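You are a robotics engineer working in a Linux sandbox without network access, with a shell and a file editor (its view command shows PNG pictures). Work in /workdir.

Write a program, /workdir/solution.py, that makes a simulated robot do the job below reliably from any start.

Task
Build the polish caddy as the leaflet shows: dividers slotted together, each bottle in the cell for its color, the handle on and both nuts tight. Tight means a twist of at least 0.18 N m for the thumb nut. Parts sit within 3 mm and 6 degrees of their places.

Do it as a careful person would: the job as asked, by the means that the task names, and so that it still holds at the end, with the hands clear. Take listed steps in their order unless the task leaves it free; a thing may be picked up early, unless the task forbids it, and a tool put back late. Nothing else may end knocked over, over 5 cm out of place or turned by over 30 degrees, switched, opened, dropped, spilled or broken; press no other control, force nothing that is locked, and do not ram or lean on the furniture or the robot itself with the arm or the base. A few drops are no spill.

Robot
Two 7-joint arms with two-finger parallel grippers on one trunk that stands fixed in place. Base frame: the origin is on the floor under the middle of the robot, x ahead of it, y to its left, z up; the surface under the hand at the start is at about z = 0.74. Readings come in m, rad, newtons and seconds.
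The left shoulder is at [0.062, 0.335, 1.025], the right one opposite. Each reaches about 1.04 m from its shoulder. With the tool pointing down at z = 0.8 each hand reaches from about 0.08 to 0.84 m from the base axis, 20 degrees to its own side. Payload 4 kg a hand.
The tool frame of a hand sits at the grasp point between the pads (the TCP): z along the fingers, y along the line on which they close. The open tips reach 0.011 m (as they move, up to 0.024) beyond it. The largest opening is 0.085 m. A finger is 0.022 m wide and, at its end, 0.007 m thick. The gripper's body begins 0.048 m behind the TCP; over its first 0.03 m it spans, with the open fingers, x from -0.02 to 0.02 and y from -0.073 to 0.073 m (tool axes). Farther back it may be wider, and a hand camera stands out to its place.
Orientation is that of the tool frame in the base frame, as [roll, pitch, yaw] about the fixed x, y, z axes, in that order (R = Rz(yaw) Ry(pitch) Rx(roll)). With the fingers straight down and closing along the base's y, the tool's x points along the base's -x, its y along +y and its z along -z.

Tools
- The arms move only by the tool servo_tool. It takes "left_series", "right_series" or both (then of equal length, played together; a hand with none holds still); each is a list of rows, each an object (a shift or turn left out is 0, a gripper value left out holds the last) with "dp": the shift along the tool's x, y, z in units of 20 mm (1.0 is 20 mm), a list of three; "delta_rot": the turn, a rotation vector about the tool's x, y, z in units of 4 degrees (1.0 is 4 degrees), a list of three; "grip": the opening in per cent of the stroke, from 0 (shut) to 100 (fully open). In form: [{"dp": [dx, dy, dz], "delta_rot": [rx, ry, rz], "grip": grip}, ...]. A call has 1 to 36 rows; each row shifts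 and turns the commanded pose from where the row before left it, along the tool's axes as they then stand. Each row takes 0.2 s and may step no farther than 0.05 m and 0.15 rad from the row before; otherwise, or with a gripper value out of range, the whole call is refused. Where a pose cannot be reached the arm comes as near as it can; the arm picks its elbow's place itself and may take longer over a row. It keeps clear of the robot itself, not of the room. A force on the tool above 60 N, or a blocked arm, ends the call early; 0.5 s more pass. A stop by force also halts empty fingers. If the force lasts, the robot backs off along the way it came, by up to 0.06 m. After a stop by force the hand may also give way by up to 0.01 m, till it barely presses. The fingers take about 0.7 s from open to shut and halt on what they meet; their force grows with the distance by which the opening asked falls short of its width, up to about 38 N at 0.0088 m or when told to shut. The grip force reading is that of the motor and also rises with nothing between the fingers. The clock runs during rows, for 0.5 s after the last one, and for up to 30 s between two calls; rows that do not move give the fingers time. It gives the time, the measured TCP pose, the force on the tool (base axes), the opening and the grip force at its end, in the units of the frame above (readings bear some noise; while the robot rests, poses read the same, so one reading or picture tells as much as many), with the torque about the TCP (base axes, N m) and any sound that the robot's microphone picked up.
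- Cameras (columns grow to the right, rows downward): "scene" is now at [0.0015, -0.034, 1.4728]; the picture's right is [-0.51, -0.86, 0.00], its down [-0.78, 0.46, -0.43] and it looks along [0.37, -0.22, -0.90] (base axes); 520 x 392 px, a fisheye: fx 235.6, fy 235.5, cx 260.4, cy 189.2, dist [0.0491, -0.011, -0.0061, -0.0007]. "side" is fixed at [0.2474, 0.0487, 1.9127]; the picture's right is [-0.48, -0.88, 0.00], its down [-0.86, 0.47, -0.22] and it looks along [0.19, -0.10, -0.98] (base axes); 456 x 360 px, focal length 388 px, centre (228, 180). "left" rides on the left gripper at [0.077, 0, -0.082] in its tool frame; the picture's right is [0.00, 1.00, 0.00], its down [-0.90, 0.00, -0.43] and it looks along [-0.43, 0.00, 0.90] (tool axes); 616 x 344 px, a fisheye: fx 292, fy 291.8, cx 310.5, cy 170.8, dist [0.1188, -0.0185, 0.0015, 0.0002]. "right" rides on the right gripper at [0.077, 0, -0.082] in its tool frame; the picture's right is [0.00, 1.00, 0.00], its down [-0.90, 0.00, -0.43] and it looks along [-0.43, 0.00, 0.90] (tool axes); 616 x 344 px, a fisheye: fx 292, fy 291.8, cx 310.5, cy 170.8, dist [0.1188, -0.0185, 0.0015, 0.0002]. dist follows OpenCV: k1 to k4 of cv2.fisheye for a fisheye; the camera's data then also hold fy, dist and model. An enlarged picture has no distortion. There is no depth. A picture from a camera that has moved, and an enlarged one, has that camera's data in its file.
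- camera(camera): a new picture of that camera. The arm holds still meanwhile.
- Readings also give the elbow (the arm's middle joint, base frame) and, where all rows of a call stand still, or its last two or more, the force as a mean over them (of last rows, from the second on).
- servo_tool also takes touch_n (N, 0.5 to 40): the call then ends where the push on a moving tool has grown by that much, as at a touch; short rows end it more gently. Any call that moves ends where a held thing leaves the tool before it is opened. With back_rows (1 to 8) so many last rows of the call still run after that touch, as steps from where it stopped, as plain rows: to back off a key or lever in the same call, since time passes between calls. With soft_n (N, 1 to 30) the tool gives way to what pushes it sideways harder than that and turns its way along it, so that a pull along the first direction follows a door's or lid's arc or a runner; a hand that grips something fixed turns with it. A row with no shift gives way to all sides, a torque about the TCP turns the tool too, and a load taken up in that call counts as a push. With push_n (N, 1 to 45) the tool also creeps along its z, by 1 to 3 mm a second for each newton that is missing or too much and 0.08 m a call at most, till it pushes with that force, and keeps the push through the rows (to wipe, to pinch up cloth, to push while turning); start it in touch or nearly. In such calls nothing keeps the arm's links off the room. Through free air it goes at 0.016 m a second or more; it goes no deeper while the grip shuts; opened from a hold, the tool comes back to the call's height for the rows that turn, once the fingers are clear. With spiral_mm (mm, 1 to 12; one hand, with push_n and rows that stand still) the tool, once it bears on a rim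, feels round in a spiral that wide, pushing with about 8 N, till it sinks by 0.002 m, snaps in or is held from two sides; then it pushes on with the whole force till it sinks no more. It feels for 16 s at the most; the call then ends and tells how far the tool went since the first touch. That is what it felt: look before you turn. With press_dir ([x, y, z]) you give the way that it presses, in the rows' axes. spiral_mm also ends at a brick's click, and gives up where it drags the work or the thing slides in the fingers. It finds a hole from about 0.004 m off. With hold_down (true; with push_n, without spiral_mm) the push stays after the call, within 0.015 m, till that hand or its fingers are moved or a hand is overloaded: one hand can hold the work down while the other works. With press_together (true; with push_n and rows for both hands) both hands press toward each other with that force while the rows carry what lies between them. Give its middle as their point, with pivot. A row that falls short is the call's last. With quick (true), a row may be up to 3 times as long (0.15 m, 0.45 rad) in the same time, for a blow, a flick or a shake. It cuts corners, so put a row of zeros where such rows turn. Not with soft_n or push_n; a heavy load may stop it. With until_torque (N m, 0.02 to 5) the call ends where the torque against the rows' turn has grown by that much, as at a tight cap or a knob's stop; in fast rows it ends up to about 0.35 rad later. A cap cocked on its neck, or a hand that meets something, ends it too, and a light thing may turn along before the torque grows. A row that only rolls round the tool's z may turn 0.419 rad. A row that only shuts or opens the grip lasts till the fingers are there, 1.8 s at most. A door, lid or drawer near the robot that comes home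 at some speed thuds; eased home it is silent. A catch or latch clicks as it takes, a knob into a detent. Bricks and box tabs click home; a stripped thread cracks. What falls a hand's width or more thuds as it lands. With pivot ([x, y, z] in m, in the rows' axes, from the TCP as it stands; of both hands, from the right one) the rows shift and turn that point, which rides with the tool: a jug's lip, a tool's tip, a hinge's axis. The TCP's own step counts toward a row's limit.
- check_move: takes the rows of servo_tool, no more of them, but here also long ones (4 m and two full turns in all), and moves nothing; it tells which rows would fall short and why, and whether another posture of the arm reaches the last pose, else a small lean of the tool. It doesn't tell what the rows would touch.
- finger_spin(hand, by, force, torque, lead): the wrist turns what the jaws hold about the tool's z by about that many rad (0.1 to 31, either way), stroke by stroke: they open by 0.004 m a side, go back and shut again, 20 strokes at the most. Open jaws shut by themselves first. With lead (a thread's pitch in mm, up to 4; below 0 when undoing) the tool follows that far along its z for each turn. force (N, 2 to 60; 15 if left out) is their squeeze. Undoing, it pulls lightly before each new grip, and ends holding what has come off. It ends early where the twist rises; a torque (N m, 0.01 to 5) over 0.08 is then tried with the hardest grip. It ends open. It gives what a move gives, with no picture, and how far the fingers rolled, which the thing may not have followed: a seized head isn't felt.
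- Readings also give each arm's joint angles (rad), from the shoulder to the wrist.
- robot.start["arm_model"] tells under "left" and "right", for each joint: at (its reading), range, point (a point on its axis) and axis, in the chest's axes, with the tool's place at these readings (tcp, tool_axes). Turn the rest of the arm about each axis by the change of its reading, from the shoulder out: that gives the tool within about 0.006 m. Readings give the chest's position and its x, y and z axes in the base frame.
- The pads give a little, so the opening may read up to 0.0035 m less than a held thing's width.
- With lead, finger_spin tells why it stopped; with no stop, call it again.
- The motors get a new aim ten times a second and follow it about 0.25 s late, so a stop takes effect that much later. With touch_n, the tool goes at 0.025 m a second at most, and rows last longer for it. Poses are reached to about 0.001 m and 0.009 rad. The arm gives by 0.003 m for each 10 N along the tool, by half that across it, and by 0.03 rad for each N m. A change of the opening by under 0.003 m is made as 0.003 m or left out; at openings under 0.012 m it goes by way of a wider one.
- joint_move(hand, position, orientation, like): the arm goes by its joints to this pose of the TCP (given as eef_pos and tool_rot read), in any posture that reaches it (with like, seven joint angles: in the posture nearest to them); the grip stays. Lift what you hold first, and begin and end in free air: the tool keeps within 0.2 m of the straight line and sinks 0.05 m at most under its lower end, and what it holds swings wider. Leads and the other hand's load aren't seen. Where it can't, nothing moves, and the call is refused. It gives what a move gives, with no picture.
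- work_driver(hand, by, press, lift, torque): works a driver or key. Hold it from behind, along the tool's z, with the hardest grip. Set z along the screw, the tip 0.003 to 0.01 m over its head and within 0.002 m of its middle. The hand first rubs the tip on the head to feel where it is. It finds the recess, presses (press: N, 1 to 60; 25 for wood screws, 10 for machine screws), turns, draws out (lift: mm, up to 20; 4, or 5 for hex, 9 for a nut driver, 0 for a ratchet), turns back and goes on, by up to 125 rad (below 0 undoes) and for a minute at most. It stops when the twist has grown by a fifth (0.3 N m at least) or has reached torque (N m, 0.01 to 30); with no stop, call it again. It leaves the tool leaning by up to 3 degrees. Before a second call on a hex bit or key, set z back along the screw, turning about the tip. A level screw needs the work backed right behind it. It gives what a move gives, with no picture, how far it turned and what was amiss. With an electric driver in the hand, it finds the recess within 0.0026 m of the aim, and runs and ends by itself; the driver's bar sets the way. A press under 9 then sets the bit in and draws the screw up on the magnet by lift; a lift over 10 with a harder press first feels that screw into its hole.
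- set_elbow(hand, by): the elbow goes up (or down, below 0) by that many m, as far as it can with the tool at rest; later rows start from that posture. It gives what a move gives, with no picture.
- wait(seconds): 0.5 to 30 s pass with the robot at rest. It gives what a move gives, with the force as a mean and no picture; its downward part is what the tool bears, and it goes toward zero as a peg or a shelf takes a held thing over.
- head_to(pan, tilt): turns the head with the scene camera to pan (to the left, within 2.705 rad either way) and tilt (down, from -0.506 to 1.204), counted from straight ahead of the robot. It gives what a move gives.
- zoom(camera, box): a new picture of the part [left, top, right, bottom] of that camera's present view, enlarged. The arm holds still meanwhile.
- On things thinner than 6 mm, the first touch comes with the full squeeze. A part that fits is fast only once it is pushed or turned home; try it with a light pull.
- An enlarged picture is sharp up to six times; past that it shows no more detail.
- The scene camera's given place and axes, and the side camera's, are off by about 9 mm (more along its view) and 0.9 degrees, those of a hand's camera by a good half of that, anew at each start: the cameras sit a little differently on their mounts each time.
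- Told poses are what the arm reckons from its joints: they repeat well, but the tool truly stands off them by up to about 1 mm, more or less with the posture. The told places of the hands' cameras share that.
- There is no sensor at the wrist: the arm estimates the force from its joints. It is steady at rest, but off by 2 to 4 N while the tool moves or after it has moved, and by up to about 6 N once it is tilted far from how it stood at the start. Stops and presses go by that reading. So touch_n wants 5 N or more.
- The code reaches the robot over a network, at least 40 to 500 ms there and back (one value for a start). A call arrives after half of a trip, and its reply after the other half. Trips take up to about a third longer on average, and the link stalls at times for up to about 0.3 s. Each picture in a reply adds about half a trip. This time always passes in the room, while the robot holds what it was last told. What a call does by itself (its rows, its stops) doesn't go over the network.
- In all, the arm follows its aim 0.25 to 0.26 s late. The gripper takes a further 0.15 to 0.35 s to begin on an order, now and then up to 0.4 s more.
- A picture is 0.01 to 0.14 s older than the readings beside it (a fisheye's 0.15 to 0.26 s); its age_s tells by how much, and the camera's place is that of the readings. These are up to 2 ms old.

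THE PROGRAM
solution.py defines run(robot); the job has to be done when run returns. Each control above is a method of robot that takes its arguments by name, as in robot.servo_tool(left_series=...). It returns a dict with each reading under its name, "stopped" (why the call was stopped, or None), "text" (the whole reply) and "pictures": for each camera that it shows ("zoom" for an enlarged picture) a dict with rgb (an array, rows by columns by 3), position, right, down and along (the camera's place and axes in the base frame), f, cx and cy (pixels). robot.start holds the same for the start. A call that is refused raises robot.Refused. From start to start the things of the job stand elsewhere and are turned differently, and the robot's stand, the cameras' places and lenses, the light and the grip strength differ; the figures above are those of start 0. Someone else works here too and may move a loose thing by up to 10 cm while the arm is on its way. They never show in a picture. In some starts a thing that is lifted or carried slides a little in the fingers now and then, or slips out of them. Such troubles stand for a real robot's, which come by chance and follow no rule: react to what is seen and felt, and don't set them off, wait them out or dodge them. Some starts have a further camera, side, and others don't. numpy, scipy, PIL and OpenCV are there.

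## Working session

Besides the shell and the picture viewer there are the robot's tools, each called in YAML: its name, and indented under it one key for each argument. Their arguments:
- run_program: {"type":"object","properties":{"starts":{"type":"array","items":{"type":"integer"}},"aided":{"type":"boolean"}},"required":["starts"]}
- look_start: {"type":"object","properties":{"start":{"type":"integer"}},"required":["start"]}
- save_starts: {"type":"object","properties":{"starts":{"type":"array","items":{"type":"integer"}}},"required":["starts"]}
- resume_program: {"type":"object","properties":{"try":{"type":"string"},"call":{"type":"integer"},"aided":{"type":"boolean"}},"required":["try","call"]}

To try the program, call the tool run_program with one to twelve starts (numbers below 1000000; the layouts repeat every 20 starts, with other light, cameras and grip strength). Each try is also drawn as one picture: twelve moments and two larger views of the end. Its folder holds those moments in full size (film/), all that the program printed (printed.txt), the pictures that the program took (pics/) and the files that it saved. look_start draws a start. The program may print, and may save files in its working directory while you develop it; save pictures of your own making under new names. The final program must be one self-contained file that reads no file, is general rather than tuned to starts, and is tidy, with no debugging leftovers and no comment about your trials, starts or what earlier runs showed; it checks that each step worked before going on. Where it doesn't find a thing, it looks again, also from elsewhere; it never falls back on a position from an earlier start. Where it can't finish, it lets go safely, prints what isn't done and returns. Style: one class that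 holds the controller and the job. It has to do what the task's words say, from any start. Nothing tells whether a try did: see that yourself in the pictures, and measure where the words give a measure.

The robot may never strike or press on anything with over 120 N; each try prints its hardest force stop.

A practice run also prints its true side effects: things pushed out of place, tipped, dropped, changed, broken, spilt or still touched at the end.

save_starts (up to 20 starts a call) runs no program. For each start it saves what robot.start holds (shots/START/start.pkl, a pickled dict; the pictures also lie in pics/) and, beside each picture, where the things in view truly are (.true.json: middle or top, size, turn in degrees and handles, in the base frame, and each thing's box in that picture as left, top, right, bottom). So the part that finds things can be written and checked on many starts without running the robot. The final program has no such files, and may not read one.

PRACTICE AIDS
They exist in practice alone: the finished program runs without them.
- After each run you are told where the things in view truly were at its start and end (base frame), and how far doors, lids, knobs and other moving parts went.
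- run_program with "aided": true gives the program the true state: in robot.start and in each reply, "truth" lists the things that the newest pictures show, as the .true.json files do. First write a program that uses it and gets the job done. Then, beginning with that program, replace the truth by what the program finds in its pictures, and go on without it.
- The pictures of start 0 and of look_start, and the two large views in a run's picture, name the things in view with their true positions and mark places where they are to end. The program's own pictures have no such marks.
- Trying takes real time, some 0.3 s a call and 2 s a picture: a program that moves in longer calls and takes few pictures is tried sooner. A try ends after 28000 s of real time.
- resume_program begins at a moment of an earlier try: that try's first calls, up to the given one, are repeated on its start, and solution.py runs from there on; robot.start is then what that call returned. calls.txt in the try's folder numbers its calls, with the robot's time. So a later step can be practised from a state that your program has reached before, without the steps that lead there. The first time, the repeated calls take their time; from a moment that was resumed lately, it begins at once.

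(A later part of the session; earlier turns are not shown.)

```bash
cd /workdir && cat src/a_head.py src/b_parts.py
```

```text
"""Builds the polish caddy: dividers, bottles by colour, handle, two thumb nuts.

Every part is known as a few convex pieces. A part is located by fitting the outline of these
pieces to enlarged pictures; a held part is fitted together with the base that takes it, and the
hand is corrected until the two line up. Lengths are in metres, poses are 4 x 4 matrices.
"""
from functools import lru_cache, partial
from itertools import cycle, takewhile
from types import SimpleNamespace as Record

import cv2
import numpy as np
from scipy.ndimage import gaussian_filter1d
from scipy.optimize import linear_sum_assignment
from scipy.spatial import ConvexHull
from scipy.spatial.transform import Rotation

MM, DEG = 1e-3, np.pi / 180
HANDS = ("left", "right")
TABLE = 0.74
UPPER_ARM, FOREARM, WRIST, STROKE = 0.4208, 0.3144, 0.3095, 0.085
TINT = np.array([[1, -0.5, 0.08], [0, 1, 0.08], [-1, -0.5, 0.08]])
COLOURS = {  # as they look on a table of 140 grey
    "table": (140, 140, 140), "marble": (190, 190, 195), "paper": (195, 195, 195), "robot": (30, 30, 30),
    "walnut": (100, 66, 50), "groove": (30, 22, 18), "wood": (162, 141, 106), "brass": (125, 90, 26),
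    "pink": (181, 118, 153), "purple": (74, 35, 116), "blue": (35, 62, 151), "white": (197, 196, 203),
    "black": (19, 18, 18), "red": (137, 30, 31), "orange": (178, 97, 45), "yellow": (193, 174, 67),
    "green": (52, 128, 59), "teal": (38, 135, 141)}
MAP_X, MAP_Y = np.arange(0, 1.2, MM), np.arange(-1, 0.9, MM)
CELL = 4 * MM
GRID_X, GRID_Y = np.arange(0.14, 0.98, CELL), np.arange(-0.85, 0.7, CELL)
THREAD = 1 * MM  # per turn
TIGHT = 0.2  # N m
AIMS = ((0, 0), (-0.8, 0), (0.6, 0), (-0.4, 0.6), (-0.4, -0.6), (-1.4, 0))  # of one try after another, in clearances
MARGINS = (1, 3, 5, 8, 12)  # mm of room round the hand
BACK_ROW = ("pink", "purple", "blue", "white", "black")  # from the left, as seen from the base's FRONT print
FRONT_ROW = ("red", "orange", "yellow", "green", "teal")


def pose(position=(0, 0, 0), turn=(0, 0, 0)):
    """A pose from a position and a rotation vector or matrix."""
    matrix = np.eye(4)
    matrix[:3, :3] = turn if np.ndim(turn) == 2 else Rotation.from_rotvec(turn).as_matrix()
    matrix[:3, 3] = position
    return matrix


def place(frame, points):
    return np.asarray(points, float) @ frame[:3, :3].T + frame[:3, 3]


def between(first, second):
    """Shift and rotation vector that lead from one pose to another, in the first one's axes."""
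    step = np.linalg.inv(first) @ second
    return np.r_[step[:3, 3], Rotation.from_matrix(step[:3, :3]).as_rotvec()]


def wrap(angle, period=2 * np.pi):
    return (angle + period / 2) % period - period / 2


def bearing(vector):
    return np.arctan2(vector[1], vector[0])


def piece(stuff, points):
    """A convex piece of one material."""
    points = np.asarray(points, float)
    planes = np.unique(np.round(ConvexHull(points).equations, 6), axis=0)
    return Record(stuff=stuff, points=points, planes=planes)


def block(stuff, xs, ys, zs, bevel=0.0):
    """A box with bevelled edges, from its ranges in mm."""
    ends = np.sort([xs, ys, zs], axis=1)
    inset = [bevel * (1 - np.eye(3)[k]) for k in range(3 if bevel else 1)]
    corners = [ends[[0, 1, 2], side] + (1 - 2 * np.array(side)) * cut
               for side in np.ndindex(2, 2, 2) for cut in inset]
    return piece(stuff, np.array(corners) * MM)


def lathe(stuff, profile, start=(0, 0, 0), axis=(0, 0, 1), sides=28):
    """A turned piece, from (radius, distance along the axis) pairs in mm."""
    axis = np.array(axis) / np.linalg.norm(axis)
    across = np.linalg.svd(axis[None])[2][1:]
    angles = np.arange(sides) * 2 * np.pi / sides
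    ring = np.c_[np.cos(angles), np.sin(angles)] @ across
    return piece(stuff, np.vstack([start + radius * ring + along * axis for radius, along in profile]) * MM)


def rod(stuff, radius, start, end, sides=16):
    axis = np.subtract(end, start)
    return lathe(stuff, [(radius, 0), (radius, np.linalg.norm(axis))], start, axis, sides)


def stance(position, heading, lean=(0, 0, 0)):
    """A tool pose: fingers down and the camera side at a heading, then leaned by a rotation vector."""
    return pose(position, (Rotation.from_rotvec(lean) * Rotation.from_euler("xz", (np.pi, heading))).as_matrix())


def attitude(tool):
    """Heading and lean of a tool pose."""
    axis = np.array([tool[1, 2], -tool[0, 2], 0])
    lean = axis / max(np.linalg.norm(axis), 1e-9) * np.arctan2(np.linalg.norm(axis), -tool[2, 2])
    return bearing(Rotation.from_rotvec(-lean).apply(tool[:3, 0])), lean


def camera_pose(picture):
    axes = np.column_stack([picture[key] for key in ("right", "down", "along")])
    return pose(picture["position"], Rotation.from_matrix(axes).as_matrix())


def relief(things, xs, ys):
    """The height of the things' tops above the table, over a grid."""
    heights = np.zeros((len(xs), len(ys)), np.float32)
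    for thing in things:
        for part in thing.pieces:
            points, (a, b, c, d) = place(thing.pose, part.points), (part.planes @ np.linalg.inv(thing.pose)).T
            i, j = (slice(*np.searchsorted(line, (ends.min(), ends.max()))) for line, ends in zip((xs, ys), points.T))
            c = np.where(np.abs(c) < 1e-9, 1e-9, c)
            cut = -(a * xs[i, None, None] + b * ys[j, None] + d) / c
            top, bottom = np.where(c > 0, cut, np.inf).min(2), np.where(c > 0, -np.inf, cut).max(2)
            heights[i, j] = np.maximum(heights[i, j], np.where(top > bottom, top - TABLE, 0))
    return heights


def widen(image, cells):
    return cv2.dilate(image, cv2.getStructuringElement(cv2.MORPH_ELLIPSE, (2 * cells + 1,) * 2))


def moved(pieces, frame):
    return [Record(stuff=part.stuff, points=place(frame, part.points), planes=part.planes @ np.linalg.inv(frame))
            for part in pieces]


def play(shift, turn):
    """How far a pose may be off along (mm) and about (degrees) its own axes."""
    return np.r_[np.broadcast_to(shift, 3) * MM, np.broadcast_to(turn, 3) * DEG]


def cloud(pieces, spacing):
    """Points on the surfaces of the pieces."""
    clouds = []
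    for part in pieces:
        lines = [np.linspace(ends.min(), ends.max(), int(np.ptp(ends) / spacing) + 2) for ends in part.points.T]
        grid = np.stack(np.meshgrid(*lines), 3).reshape(-1, 3)
        depth = (grid @ part.planes[:, :3].T + part.planes[:, 3]).max(1)
        clouds.append(grid[(depth < 0.3 * MM) & (depth > -0.7 * spacing)])
    return np.vstack(clouds)


def lifted(frame, height):
    return pose((0, 0, height)) @ frame


def spins(count, span=2 * np.pi, first=0.0):
    """Poses turned about z in even steps."""
    return [pose(turn=(0, 0, first + span * k / count)) for k in range(count)]


def climb(score, frame, size):
    """Slides and turns a pose on the table while its score rises."""
    best = score(frame)
    for step in np.repeat([16 * MM, 8 * MM, 4 * MM], 6):
        for x, y, turn in np.vstack([np.eye(3), -np.eye(3)]) * (step, step, step / max(size, 0.1)):
            trial = pose(frame[:3, 3] + (x, y, 0), pose(turn=(0, 0, turn))[:3, :3] @ frame[:3, :3])
            if (value := score(trial)) > best:
                best, frame = value, trial
    return frame


def corners(pieces):
    points = np.vstack([part.points for part in pieces])
    return points[ConvexHull(points).vertices]


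def flat(frame, height=TABLE):
    """This pose, set level at a height."""
    return pose((*frame[:2, 3], height), (0, 0, bearing(frame[:3, 0])))


def base_pieces():
    """Marble plate with its walnut frame and two studs; x runs along it, the front is at -y."""
    pieces = [block("marble", (-168, 168), (-47.5, 47.5), (0, 14), 0.5)]
    for side in (-1, 1):
        pieces.append(block("walnut", (-107.5, 107.5), (43.5 * side, 47.5 * side), (14, 38), 0.4))
        pieces.append(block("walnut", (103.5 * side, 107.5 * side), (-43.5, 43.5), (14, 38), 0.4))
        for ends in ((-103.5, -62), (-58, -22), (-18, 18), (22, 58), (62, 103.5)):
            pieces.append(block("walnut", ends, (38.7 * side, 43.5 * side), (14, 38), 0.4))
        for ends in ((-38.5, -2), (2, 38.5)):
            pieces.append(block("walnut", (98.6 * side, 103.5 * side), ends, (14, 38), 0.4))
        pieces += [block("groove", (x - 2, x + 2), (43.3 * side, 43.5 * side), (14, 37)) for x in (-60, -20, 20, 60)]
        pieces.append(block("groove", (103.3 * side, 103.5 * side), (-2, 2), (14, 37)))
        pieces.append(lathe("brass", [(2.9, 14), (2.9, 30), (1.9, 31)], (150 * side, 0, 0)))
    return pieces


def leaflet_pieces():
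    """A sheet that leans back toward +y."""
    corners = [(x, y + back, z) for x in (-210, 210) for y, z in ((0, 2), (151, 264)) for back in (0, 2)]
    return [piece("paper", np.array(corners) * MM)]


def rack_pieces():
    rails = [block("wood", (-105, 105), (row + 2 * side, row + 8 * side), (8, 20), 0.4)
             for row in (-50, 0, 50) for side in (-1, 1)]
    return [block("wood", (-110, 110), (-70, 70), (0, 8), 0.4)] + rails


def strip_pieces():
    pegs = [rod("wood", 3, (x, 0, 8), (x, 0, 20)) for x in (-150, 150)]
    return [block("wood", (-170, 170), (-25, 25), (0, 8), 0.4)] + pegs


def long_divider_pieces():
    pieces = [block("wood", (-103, 103), (-1.5, 1.5), (0, 19))]
    for left, right in ((-103, -62), (-58, -22), (-18, 18), (22, 58), (62, 103)):
        corners = [(left, 19), (right, 19), (left, 35.5), (right, 35.5),
                   (left + 1.8 * (left > -100), 38), (right - 1.8 * (right < 100), 38)]
        pieces.append(piece("wood", [np.array([x, y, z]) * MM for x, z in corners for y in (-1.5, 1.5)]))
    return pieces


def short_divider_pieces():
    legs = [block("wood", (2 * side, 43 * side), (-1.5, 1.5), (0, 19)) for side in (-1, 1)]
    return legs + [block("wood", (-43, 43), (-1.5, 1.5), (19, 38))]


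def bottle_pieces(colour):
    return [lathe(colour, [(13.5, 0), (15.8, 1.2), (16.5, 3.5), (16.5, 34), (14.5, 38), (8.6, 42)]),
            lathe("brass", [(8.6, 42), (8.6, 47)]), lathe(colour, [(8.6, 47), (8, 76), (7, 77)])]


def handle_pieces():
    pieces = [lathe("walnut", [(7, -50), (8.9, -48), (8.9, 48), (7, 50)], (0, 0, 125), (1, 0, 0))]
    bend = [(96 + 20 * np.cos(a), 105 + 20 * np.sin(a)) for a in np.linspace(0, np.pi / 2, 4)]
    line = np.array([(x, 0, z) for x, z in [(116, 4)] + bend + [(50, 125)]])
    for side in (-1, 1):
        pieces.append(block("brass", (110.3 * side, 163.5 * side), (-10.9, 10.9), (0, 4), 0.3))
        pieces += [rod("brass", 2.8, a * (side, 1, 1), b * (side, 1, 1)) for a, b in zip(line, line[1:])]
    return pieces


def nut_pieces():
    return [lathe("brass", [(7.8, 0), (7.8, 5)]), lathe("brass", [(12.3, 5), (13.3, 6), (13.3, 15), (12.3, 16)])]


def gripper_pieces(width):
    """The hand in its tool frame, at this opening."""
    gap = width / 2 / MM
    tip = np.sqrt(57 ** 2 - (gap - 5.5) ** 2) - 32.5
    pieces = [block("robot", (-20, 20), (-73, 73), (-90, -48)), block("robot", (-36, 36), (-38, 38), (-140, -80)),
              block("robot", (-58, 97), (-17, 17), (-124, -85)), block("robot", (-46, 46), (-46, 46), (-300, -140))]
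    for side in (-1, 1):
        for half, thick, span in ((11.5, 7.5, (tip - 6, tip)), (11.5, 14, (tip - 38, tip - 6)), (20, 38, (-48, tip - 36))):
            pieces.append(block("robot", (-half, half), (gap * side, (gap + thick) * side), span))
    return pieces


@lru_cache(maxsize=None)
def hand_cloud(width):
    return np.vstack([cloud([part], max(3 * MM, np.ptp(part.points, axis=0).max() / 18)) for part in gripper_pieces(width)])


def grasp(point, pad, pitch=0, roll=0):
    """The tool's pose in a part's frame: the pads, this far (mm) beyond the TCP, meet a point of the part."""
    lean = pose(turn=(roll * DEG, 0, 0)) @ pose(turn=(0, pitch * DEG, 0))
    return stance(np.multiply(point, MM), 0) @ lean @ pose((0, 0, -pad * MM))


def make_thing(name, pieces, postures, **more):
    """Something that stands on the table in one of these postures, lies there fallen, or sits on another thing, at an offset."""
    return Record(**{**dict(name=name, pieces=pieces, postures=postures, fallen=[], pose=None, on=None, offset=None), **more})


def make_parts(rack, strip):
    """The parts in the leaflet's order.

    goal: the part's pose on the base. depth: how far it slides in. landing: how far above it comes to rest.
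    width and opening: of the fingers when they hold it and when they come for it.
    give: how far it may shift and turn in them. clearance: how closely it has to be lined up.
    """
    def part(name, kind, pieces, goal, turn=0.0, landing=0.0, sweep=(pose(),), **more):
        return make_thing(name, pieces, [pose()], kind=kind, goal=pose(np.multiply(goal, MM), (0, 0, turn)), landing=landing,
                          sweep=sweep, missed=False, threaded=False, done=False, **more)

    pitches = range(-40, 41, 10)
    divider = dict(on=rack, symmetries=spins(2), depth=24 * MM, width=3 * MM, opening=24 * MM,
                   give=play((5, 0.7, 3), (1, 8, 0.5)), clearance=0.5 * MM)
    parts = [part("long divider", "divider", long_divider_pieces(), (0, 0, 14), **divider, offset=pose((0, 0.05, 0.008)),
                  grasps=[grasp((40, 0, 29), 14, pitch) for pitch in pitches])]
    parts += [part(f"short divider {k + 1}", "divider", short_divider_pieces(), (40 * k - 60, 0, 14), np.pi / 2, **divider,
                   offset=pose((0.058 * (-1) ** k, -0.05 * (k // 2), 0.008)),
                   grasps=[grasp((along, 0, 29), 14, pitch) for along in (-19, 19) for pitch in pitches])
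              for k in range(4)]
    parts += [part(f"{colour} bottle", "bottle", bottle_pieces(colour), (40 * k - 80, y, 14),
                   symmetries=spins(24), depth=38 * MM, width=16.6 * MM, opening=50 * MM,
                   give=play((5, 0.7, 5), (3, 5, 0.5)), clearance=2 * MM,
                   fallen=[turn @ pose((0, 0.025, 0.0165), (np.pi / 2, 0, 0)) for turn in spins(24)],
                   grasps=[grasp((0, 0, 64), 13, pitch) for pitch in (-30, -15, 0, 10, 20, 30, 40, 50)])
              for row, y in ((BACK_ROW, 20), (FRONT_ROW, -20)) for k, colour in enumerate(row)]
    parts.append(part("handle", "handle", handle_pieces(), (0, 0, 14), on=strip, offset=pose((0, 0, 0.008)),
                      symmetries=spins(2), depth=17 * MM, width=17.6 * MM, opening=50 * MM,
                      give=play((5, 0.7, 5), (3, 3, 0.5)), clearance=0.8 * MM,
                      grasps=[grasp((0, 0, 125), 8, pitch, roll) for pitch in (-20, 0, 20) for roll in (-20, 0, 20)]))
    parts += [part(f"nut {k + 1}", "nut", nut_pieces(), (x, 0, 18), sweep=spins(3, 75 * DEG, -25 * DEG),
                   symmetries=spins(36), depth=13 * MM, landing=6.5 * MM, width=26.2 * MM, opening=55 * MM,
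                   give=play((4, 0.7, 0.5), 0.5), clearance=1.2 * MM, grasps=[grasp((0, 0, 11.5), 18, -15)])
              for k, x in enumerate((150, -150))]
    return parts
```

```bash
cd /workdir && cat src/c_move.py src/d_fit.py
```

```text
class CaddyBuilder:
    def __init__(self, robot):
        self.robot, self.state = robot, robot.start
        self.base = make_thing("base", base_pieces(), spins(30, np.pi))
        self.rack = make_thing("rack", rack_pieces(), spins(30, np.pi, -np.pi))
        self.strip = make_thing("handle's stand", strip_pieces(), spins(45, np.pi))
        self.leaflet = make_thing("leaflet", leaflet_pieces(), spins(24, 120 * DEG, -150 * DEG))
        self.parts = make_parts(self.rack, self.strip)
        self.things, self.held, self.settled = {}, {}, True
        self.lenses = dict(robot.start["pictures"])
        self.mounts = {hand: np.linalg.inv(self.tool(hand)) @ camera_pose(self.lenses[hand]) for hand in HANDS}
        self.mounts["scene"] = pose()
        self.shoulders, self.senses = {}, {}
        for hand in HANDS:
            arm = robot.start["arm_model"][hand]
            self.shoulders[hand] = np.add(arm["point"][1], robot.start["chest position"])
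            self.senses[hand] = -np.sign(np.dot(arm["axis"][6], arm["tool_axes"][2]))

    # ---- Moving the arms ----

    def call(self, control, **arguments):
        reply = getattr(self.robot, control)(**arguments)
        self.settled = control in ("wait", "zoom", "camera")
        if "left_eef_pos" in reply:
            self.state = reply
            for hand, grip in list(self.held.items()):
                grip.part.pose = self.tool(hand) @ grip.hold
                if not self.feels(hand, grip.part):
                    self.lose(hand)
        return reply

    def tool(self, hand):
        return pose(self.state[hand + "_eef_pos"], Rotation.from_euler("xyz", self.state[hand + "_tool_rot"]).as_matrix())

    def outward(self, hand, tool):
        """From the shoulder to the wrist."""
        return place(tool, (0, 0, -WRIST)) - self.shoulders[hand]

    def twist(self, hand, tool):
        """Roughly the angle of the last joint at this pose."""
        return wrap(attitude(tool)[0] - bearing(self.outward(hand, tool)))

    def reaches(self, hand, tool):
        span = self.outward(hand, tool)
        length = np.linalg.norm(span)
        if not 0.26 < length < UPPER_ARM + FOREARM - 0.018:
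            return False
        slope = np.arcsin(span[2] / length) - np.arccos((length ** 2 + FOREARM ** 2 - UPPER_ARM ** 2) / (2 * length * FOREARM))
        forearm = np.r_[np.cos(slope) * span[:2] / np.hypot(*span[:2]), np.sin(slope)]
        return forearm @ tool[:3, 2] > np.cos(108 * DEG)

    def within_reach(self, hand, tool):
        """This pose, drawn toward the shoulder as far as needed."""
        for _ in range(50):
            if self.reaches(hand, tool):
                break
            span = self.outward(hand, tool) * (1, 1, 0)
            tool = pose(span * (-0.01 if np.linalg.norm(span) > 0.3 else 0.01) / np.linalg.norm(span)) @ tool
        return tool

    def follow(self, hand, poses, stride=0.045, origin=None, **options):
        """Leads the tool straight from pose to pose; tells whether nothing stopped it.

        The way counts from where the tool is, or from the pose last asked of it, so that a tool held fast builds up no strain.
        """
        marks = [self.tool(hand) if origin is None else origin]
        for goal in poses:
            start, step = marks[-1], between(marks[-1], goal)
            count = int(max(np.linalg.norm(step[:3]) / stride, np.linalg.norm(step[3:]) / 0.145)) + 1
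            marks += [start @ pose(*np.split(step * k / count, 2)) for k in range(1, count + 1)]
        steps = [between(a, b) for a, b in zip(marks, marks[1:])]
        rows = [{"dp": (step[:3] / 0.02).tolist(), "delta_rot": (step[3:] / (4 * DEG)).tolist()} for step in steps]
        for first in range(0, len(rows), 36):
            if self.call("servo_tool", **{hand + "_series": rows[first:first + 36]}, **options)["stopped"]:
                return False
        return True

    def move(self, hand, goal, stride=0.03, **options):
        return self.follow(hand, [goal], stride, **options)

    def swing(self, hand, goal):
        """Poses from here to the goal: the wrist goes round the shoulder, and the last joint stays in its range."""
        def polar(tool):
            span = self.outward(hand, tool)
            return np.r_[np.hypot(*span[:2]), bearing(span), span[2], self.twist(hand, tool), attitude(tool)[1]]

        start, end = polar(self.tool(hand)), polar(goal)
        joint = self.senses[hand] * self.state[hand + "_joint angles"][6]
        start[3] = joint + wrap(start[3] - joint)
        change = end - start
        way = np.linalg.norm(change[:3] * (1, max(start[0], end[0]), 1))
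        count = int(max(way / 0.04, (abs(change[1] + change[3]) + np.linalg.norm(change[4:])) / 0.135)) + 2
        return [stance(self.shoulders[hand] + (radius * np.cos(side), radius * np.sin(side), height), side + twist, lean)
                @ pose((0, 0, WRIST)) for radius, side, height, twist, *lean in np.linspace(start, end, count)]

    def grip(self, hand, width):
        """Drives the fingers to an opening and gives the one that they reach."""
        rows = [{"grip": float(np.clip(width / STROKE * 100, 0, 100))}]
        return self.call("servo_tool", **{hand + "_series": rows})[hand + "_width"]

    def vantage(self, hand, point, side, tilt, distance):
        """The tool pose from which the hand's camera looks at a point, from a side (a bearing) and tilted off the vertical."""
        toward = np.array([np.cos(side) * np.sin(tilt), np.sin(side) * np.sin(tilt), np.cos(tilt)])
        squint = np.arccos(self.mounts[hand][2, 2])
        tool = stance((0, 0, 0), side, (tilt - squint) * np.array([-np.sin(side), np.cos(side), 0]))
        return self.within_reach(hand, pose(point + distance * toward - place(tool, self.mounts[hand][:3, 3])) @ tool)

    def rest_pose(self, hand):
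        """Beside the work, with the camera on the middle of the table."""
        middle = np.array([0.5, -0.05, TABLE])
        away = np.array([0.38, 0.6 if hand == "left" else -0.62, 1.15]) - middle
        return self.vantage(hand, middle, bearing(away), np.arccos(away[2] / np.linalg.norm(away)), np.linalg.norm(away))

    def terrain(self, without, margins):
        """Height maps in mm of everything but one thing, grown by each of these margins."""
        heights = relief([thing for thing in self.things.values() if thing is not without], MAP_X, MAP_Y) / MM
        return [widen(np.uint8(np.minimum(heights + (heights > 0) * margin / 2, 255)), margin) for margin in margins]

    @staticmethod
    def headroom(heights, points):
        """How far the lowest of these points stays above a height map."""
        cells = np.clip((points[:, :2] - (MAP_X[0], MAP_Y[0])) / MM, 0, np.subtract(heights.shape, 1)).astype(int)
        return (points[:, 2] - TABLE - heights[cells[:, 0], cells[:, 1]] * MM).min()

    def skyline(self, without=None):
        """A height map to stay above when under way: over any bottle, and over the handle until that is found."""
        return np.maximum(self.terrain(without, [25])[0], 80 if self.strip.name in self.things else 150)

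    def travel(self, hand, goal):
        """Straight up, over everything in the way and straight down to the goal; tells whether the hand got there."""
        grip = self.held.get(hand)
        points = hand_cloud(round(self.state[hand + "_width"], 3))
        if grip:
            points = np.vstack([points, place(grip.hold, cloud(grip.part.pieces, 4 * MM))])
        heights, path = self.skyline(grip and grip.part), self.swing(hand, goal)
        level = max(tool[2, 3] - self.headroom(heights, place(tool, points)) for tool in path) + 8 * MM
        path = [self.within_reach(hand, lifted(tool, max(level - tool[2, 3], 0))) for tool in path]
        return ((level < self.tool(hand)[2, 3] or self.move(hand, path[0])) and self.follow(hand, path[1:])
                and (level < goal[2, 3] or self.move(hand, goal)) and self.is_at(hand, goal))

    def is_at(self, hand, goal):
        return (np.abs(between(self.tool(hand), goal)) < play(12, 4)).all()

    def rest(self, hand):
        """Takes a hand out of the way, with its elbow up and, if empty, its fingers out of its camera's sight."""
        goal = self.rest_pose(hand)
        for _ in range(2):
            if not self.is_at(hand, goal):
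                self.travel(hand, goal)
        if abs(self.state[hand + "_joint angles"][2]) > 40 * DEG and self.tool(hand)[2, 3] > goal[2, 3] - 0.05:
            side = bearing(self.outward(hand, goal)) * (1 if hand == "right" else -1)
            self.call("joint_move", hand=hand, position=goal[:3, 3].tolist(),
                      orientation=Rotation.from_matrix(goal[:3, :3]).as_euler("xyz").tolist(),
                      like=[side, 0.4, 0, 1.3, 0, 1.3, self.senses[hand] * self.twist(hand, goal)])
        if hand not in self.held and self.state[hand + "_width"] < STROKE - 5 * MM:
            self.grip(hand, STROKE)

    # ---- Taking pictures ----

    def camera(self, name):
        return (camera_pose(self.lenses[name]) if name == "scene" else self.tool(name)) @ self.mounts[name]

    def look(self, name, points, margin):
        """An enlarged picture of these points and of this much around them."""
        if not self.settled:
            self.call("wait", seconds=0.5)
        lens = self.lenses[name]
        local = place(np.linalg.inv(self.camera(name)), np.reshape(points, (-1, 3)))
        aside = np.maximum(np.linalg.norm(local[:, :2], axis=1, keepdims=True), 1e-9)
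        angle = np.minimum(np.arctan2(aside, local[:, 2:]), 1.3)
        angle *= 1 + (lens.get("dist", 0) * angle ** np.array([2, 4, 6, 8])).sum(1, keepdims=True)
        uv = (lens["cx"], lens["cy"]) + lens["f"] * angle * local[:, :2] / aside
        border, size = lens["f"] * margin / np.linalg.norm(local, axis=1, keepdims=True), np.array(lens["rgb"].shape[1::-1])
        low, high = np.clip([(uv - border).min(0), (uv + border).max(0)], 0, size)
        span = int(np.clip((high - low).max(), size[0] / 7, size[1]))
        corner = np.clip(np.round((low + high - span) / 2), 0, size - span).astype(int)
        picture = self.call("zoom", camera=name, box=[*corner.tolist(), *(corner + span).tolist()])["pictures"]["zoom"]
        return Record(name=name, rgb=picture["rgb"], f=picture["f"], centre=np.array([picture["cx"], picture["cy"]]),
                      blur=max(1.0, picture["f"] / lens["f"] / 6), pose=self.camera(name), play=play(3, 0.3), mount=None, likenesses={},
                      arms=[Record(pose=self.tool(hand), pieces=gripper_pieces(self.state[hand + "_width"])) for hand in HANDS])

    # ---- Fitting models to pictures ----

    @staticmethod
    def pixels(view, points):
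        """Picture positions and depths of base-frame points."""
        local = (np.asarray(points) - view.pose[:3, 3]) @ view.pose[:3, :3]
        return view.centre + view.f * local[..., :2] / np.maximum(local[..., 2:], 1e-3), local[..., 2]

    @staticmethod
    def sample(image, uv):
        uv = np.asarray(uv, np.float32)
        return cv2.remap(image, uv[..., 0], uv[..., 1], cv2.INTER_LINEAR, borderMode=cv2.BORDER_REPLICATE)

    @staticmethod
    def tint(rgb):
        """Two hue measures and a damped brightness; their steps depend little on light and shadow."""
        return np.log(np.maximum(rgb, 0) + 12) @ TINT

    def solids(self, view, things):
        """The pieces of these things that reach into the picture."""
        found, size = [], view.rgb.shape[1::-1]
        for thing in things:
            for part in thing.pieces:
                uv, depth = self.pixels(view, place(thing.pose, part.points))
                low, high = uv.min(0), uv.max(0)
                if depth.max() > 0.01 and (high > 0).all() and (low < size).all():
                    found.append(Record(thing=thing, part=part, uv=uv, depth=depth, low=low, high=high))
        return found

    @staticmethod
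    def nearest(view, uv, solids):
        """For each picture point the index of the solid seen there (-1 for the table) and its depth."""
        rays = np.c_[(uv - view.centre) / view.f, np.ones(len(uv))]
        depth = (TABLE - 2 * MM - view.pose[2, 3]) / np.minimum(rays @ view.pose[2, :3], -1e-3)
        index = np.full(len(uv), -1)
        for k, solid in enumerate(solids):
            close = np.flatnonzero(((uv >= solid.low) & (uv <= solid.high)).all(1))
            if len(close):
                planes = solid.part.planes @ np.linalg.inv(solid.thing.pose) @ view.pose
                slope = rays[close] @ planes[:, :3].T
                cut = -planes[:, 3] / np.where(np.abs(slope) < 1e-9, 1e-9, slope)
                enter = np.where(slope < 0, cut, 0).max(1)
                hit = (enter > 0.01) & (enter < np.minimum(np.where(slope < 0, np.inf, cut).min(1), depth[close]))
                depth[close[hit]], index[close[hit]] = enter[hit], k
        return index, depth

    def outline(self, view, things, scenery):
        """Visible points on the outlines of the things, with normals and the step in tint to expect."""
        solids = self.solids(view, things + scenery + view.arms)
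        size, rows = np.array(view.rgb.shape[1::-1]), []
        for k, solid in enumerate(solids):
            owner = [i for i, thing in enumerate(things) if thing is solid.thing]
            if not owner or solid.depth.min() < 0.01:
                continue
            ring = cv2.convexHull(solid.uv.astype(np.float32), returnPoints=False)[:, 0]
            a, b = ring, np.roll(ring, -1)
            sides = solid.uv[b] - solid.uv[a]
            lengths = np.linalg.norm(sides, axis=1) + 1e-9
            marks = np.r_[0, np.cumsum(lengths)]
            at = np.arange(1, marks[-1], min(4.0, marks[-1] / 24))
            side = np.searchsorted(marks, at, "right") - 1
            share = ((at - marks[side]) / lengths[side])[:, None]
            uv = solid.uv[a[side]] + share * sides[side]
            near, far = (1 - share) / solid.depth[a[side], None], share / solid.depth[b[side], None]
            points = (near * solid.part.points[a[side]] + far * solid.part.points[b[side]]) / (near + far)
            normals = sides[side] @ [[0, -1], [1, 0]] / lengths[side, None]
            row = np.c_[points, uv, normals, np.tile([owner[0], k], (len(at), 1)), 1 / (near + far)]
            rows.append(row[((uv > 4) & (uv < size - 5)).all(1)])
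        rows = np.vstack(rows + [np.zeros((0, 10))])
        uv, normals, own = rows[:, 3:5], rows[:, 5:7], rows[:, 8].astype(int)
        index, depth = self.nearest(view, np.vstack([uv + d * normals for d in (-1, 1.5, 4)]), solids)
        inner, outer, beyond = index.reshape(3, -1)
        trust = np.where(depth.reshape(3, -1)[1] - rows[:, 9] < 3 * MM, 0.2, 1.0)  # edges in contact lie in shadow
        stuffs = np.array([solid.part.stuff for solid in solids] + ["table"])
        tints = self.tint(np.array([COLOURS[stuff] for stuff in stuffs], float))
        step = tints[outer] - tints[own]
        keep = (inner == own) & (stuffs[outer] == stuffs[beyond]) & (stuffs[outer] != "robot")
        keep &= np.linalg.norm(step, axis=1) > 0.06
        return Record(points=rows[keep, :3], uv=uv[keep], normals=normals[keep], step=step[keep],
                      owner=rows[keep, 7].astype(int), trust=trust[keep], view=view)

    def profiles(self, edge, things, reach):
        """How well the picture shows the expected step at each offset along the outline's normals."""
        view = edge.view
        depth = np.median(self.pixels(view, self.spots(edge, things))[1])
        stride = max(0.5, reach * view.f / depth / 20)
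        count = int(max(reach * view.f / depth, 2.5) / stride)
        width = max(view.blur, 0.8 * stride) / stride
        margin = int(3 * width) + 1
        offsets = np.arange(-count - margin, count + margin + 1) * stride
        image = cv2.GaussianBlur(view.rgb.astype(np.float32), (0, 0), max(0.6, 0.5 * stride))
        colours = self.sample(image, edge.uv[:, None] + edge.normals[:, None] * offsets[:, None])
        wanted = edge.step / (edge.step ** 2).sum(1, keepdims=True)
        level = np.einsum("nsc,nc->ns", self.tint(colours), wanted)
        response = gaussian_filter1d(level, width, axis=1, order=1) * width * np.sqrt(2 * np.pi)
        return offsets[margin:-margin], response[:, margin:-margin]

    @staticmethod
    def spots(edge, things):
        poses = np.array([thing.pose for thing in things])[edge.owner]
        return np.einsum("nij,nj->ni", poses[:, :3, :3], edge.points) + poses[:, :3, 3]

    def slopes(self, edge, things):
        """Outline points in the base frame, their pixels, and how a shift moves those along the normals."""
        view, spots = edge.view, self.spots(edge, things)
        uv, depth = self.pixels(view, spots)
        lean = -(edge.normals * (uv - view.centre)).sum(1)
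        return spots, uv, np.c_[edge.normals * view.f, lean] / depth[:, None] @ view.pose[:3, :3].T

    @staticmethod
    def leverage(frame, spots, slopes):
        """Pixel motion for each of the six small motions of a frame."""
        return np.hstack([slopes @ frame[:3, :3], np.cross(spots - frame[:3, 3], slopes) @ frame[:3, :3]])

    def match(self, edge, things, reach):
        """Sets, for each outline point, the picture edge that it belongs to and that edge's strength."""
        offsets, response = self.profiles(edge, things, reach)
        peak = (response[:, 1:-1] >= response[:, :-2]) & (response[:, 1:-1] > response[:, 2:])
        merit = peak * np.minimum(response[:, 1:-1], 0.8) * (1 - 0.5 * (offsets[1:-1] / offsets[-1]) ** 2)
        best, rows = merit.argmax(1) + 1, np.arange(len(merit))
        before, top, after = (response[rows, best + k] for k in (-1, 0, 1))
        shift = np.clip(0.5 * (before - after) / np.minimum(before - 2 * top + after, -1e-9), -1, 1)
        edge.target = edge.uv + edge.normals * (offsets[best] + shift * (offsets[1] - offsets[0]))[:, None]
        edge.strength = np.clip(merit[rows, best - 1] / 0.3 - 0.3, 0, 1)

    def fit(self, views, things, scenery, reaches, mounts=()):
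        """Moves things and views (and camera mounts) within their play until the outlines lie on the pictures' edges.

        Leaves in each thing the number of its outline points in view and the share of them that are matched.
        """
        items = things + views + list(mounts)
        starts = [item.pose.copy() for item in items]
        stiffness = np.concatenate([1 / np.maximum(item.play, 1e-7) ** 2 for item in items])
        own = np.zeros((len(items), 6))
        for reach in reaches:
            edges = [edge for edge in (self.outline(view, things, scenery) for view in views) if len(edge.uv)]
            for edge in edges:
                self.match(edge, things, reach)
            for loosen in (1.0, 0.6, 0.35, 0.35):
                matrix, pull = np.diag(stiffness), -stiffness * own.ravel()
                for edge in edges:
                    spots, uv, slopes = self.slopes(edge, things)
                    scale = np.linalg.norm(slopes, axis=1)
                    edge.miss = ((edge.target - uv) * edge.normals).sum(1)
                    edge.noise = np.hypot(0.5 * edge.view.blur, 0.1 * MM * scale)
                    spread = np.hypot(edge.noise, 0.4 * loosen * reach * scale)
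                    weight = edge.trust * edge.strength / (3 * spread) ** 2 / (1 + (edge.miss / spread) ** 2) ** 2
                    jacobian = np.zeros((len(uv), len(items), 6))
                    for k, item in enumerate(items):
                        if k < len(things):
                            jacobian[:, k] = self.leverage(item.pose, spots, slopes) * (edge.owner == k)[:, None]
                        elif item is edge.view or item is edge.view.mount:
                            jacobian[:, k] = -self.leverage(edge.view.pose, spots, slopes)
                    jacobian = jacobian.reshape(len(uv), -1)
                    matrix += jacobian.T @ (jacobian * weight[:, None])
                    pull += jacobian.T @ (edge.miss * weight)
                own += np.linalg.solve(matrix, pull).reshape(-1, 6)
                for item, start, motion in zip(items, starts, own):
                    shared = sum(own[k] for k, other in enumerate(items) if other is getattr(item, "mount", None))
                    item.pose = start @ pose(*np.split(motion + shared, 2))
        for k, thing in enumerate(things):
            trust = [edge.trust * (edge.owner == k) for edge in edges]
            good = [edge.strength * (np.abs(edge.miss) < 3 * edge.noise) for edge in edges]
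            thing.seen = sum(t.sum() for t in trust)
            thing.match = sum(t @ g for t, g in zip(trust, good)) / max(thing.seen, 1)
        return edges
```

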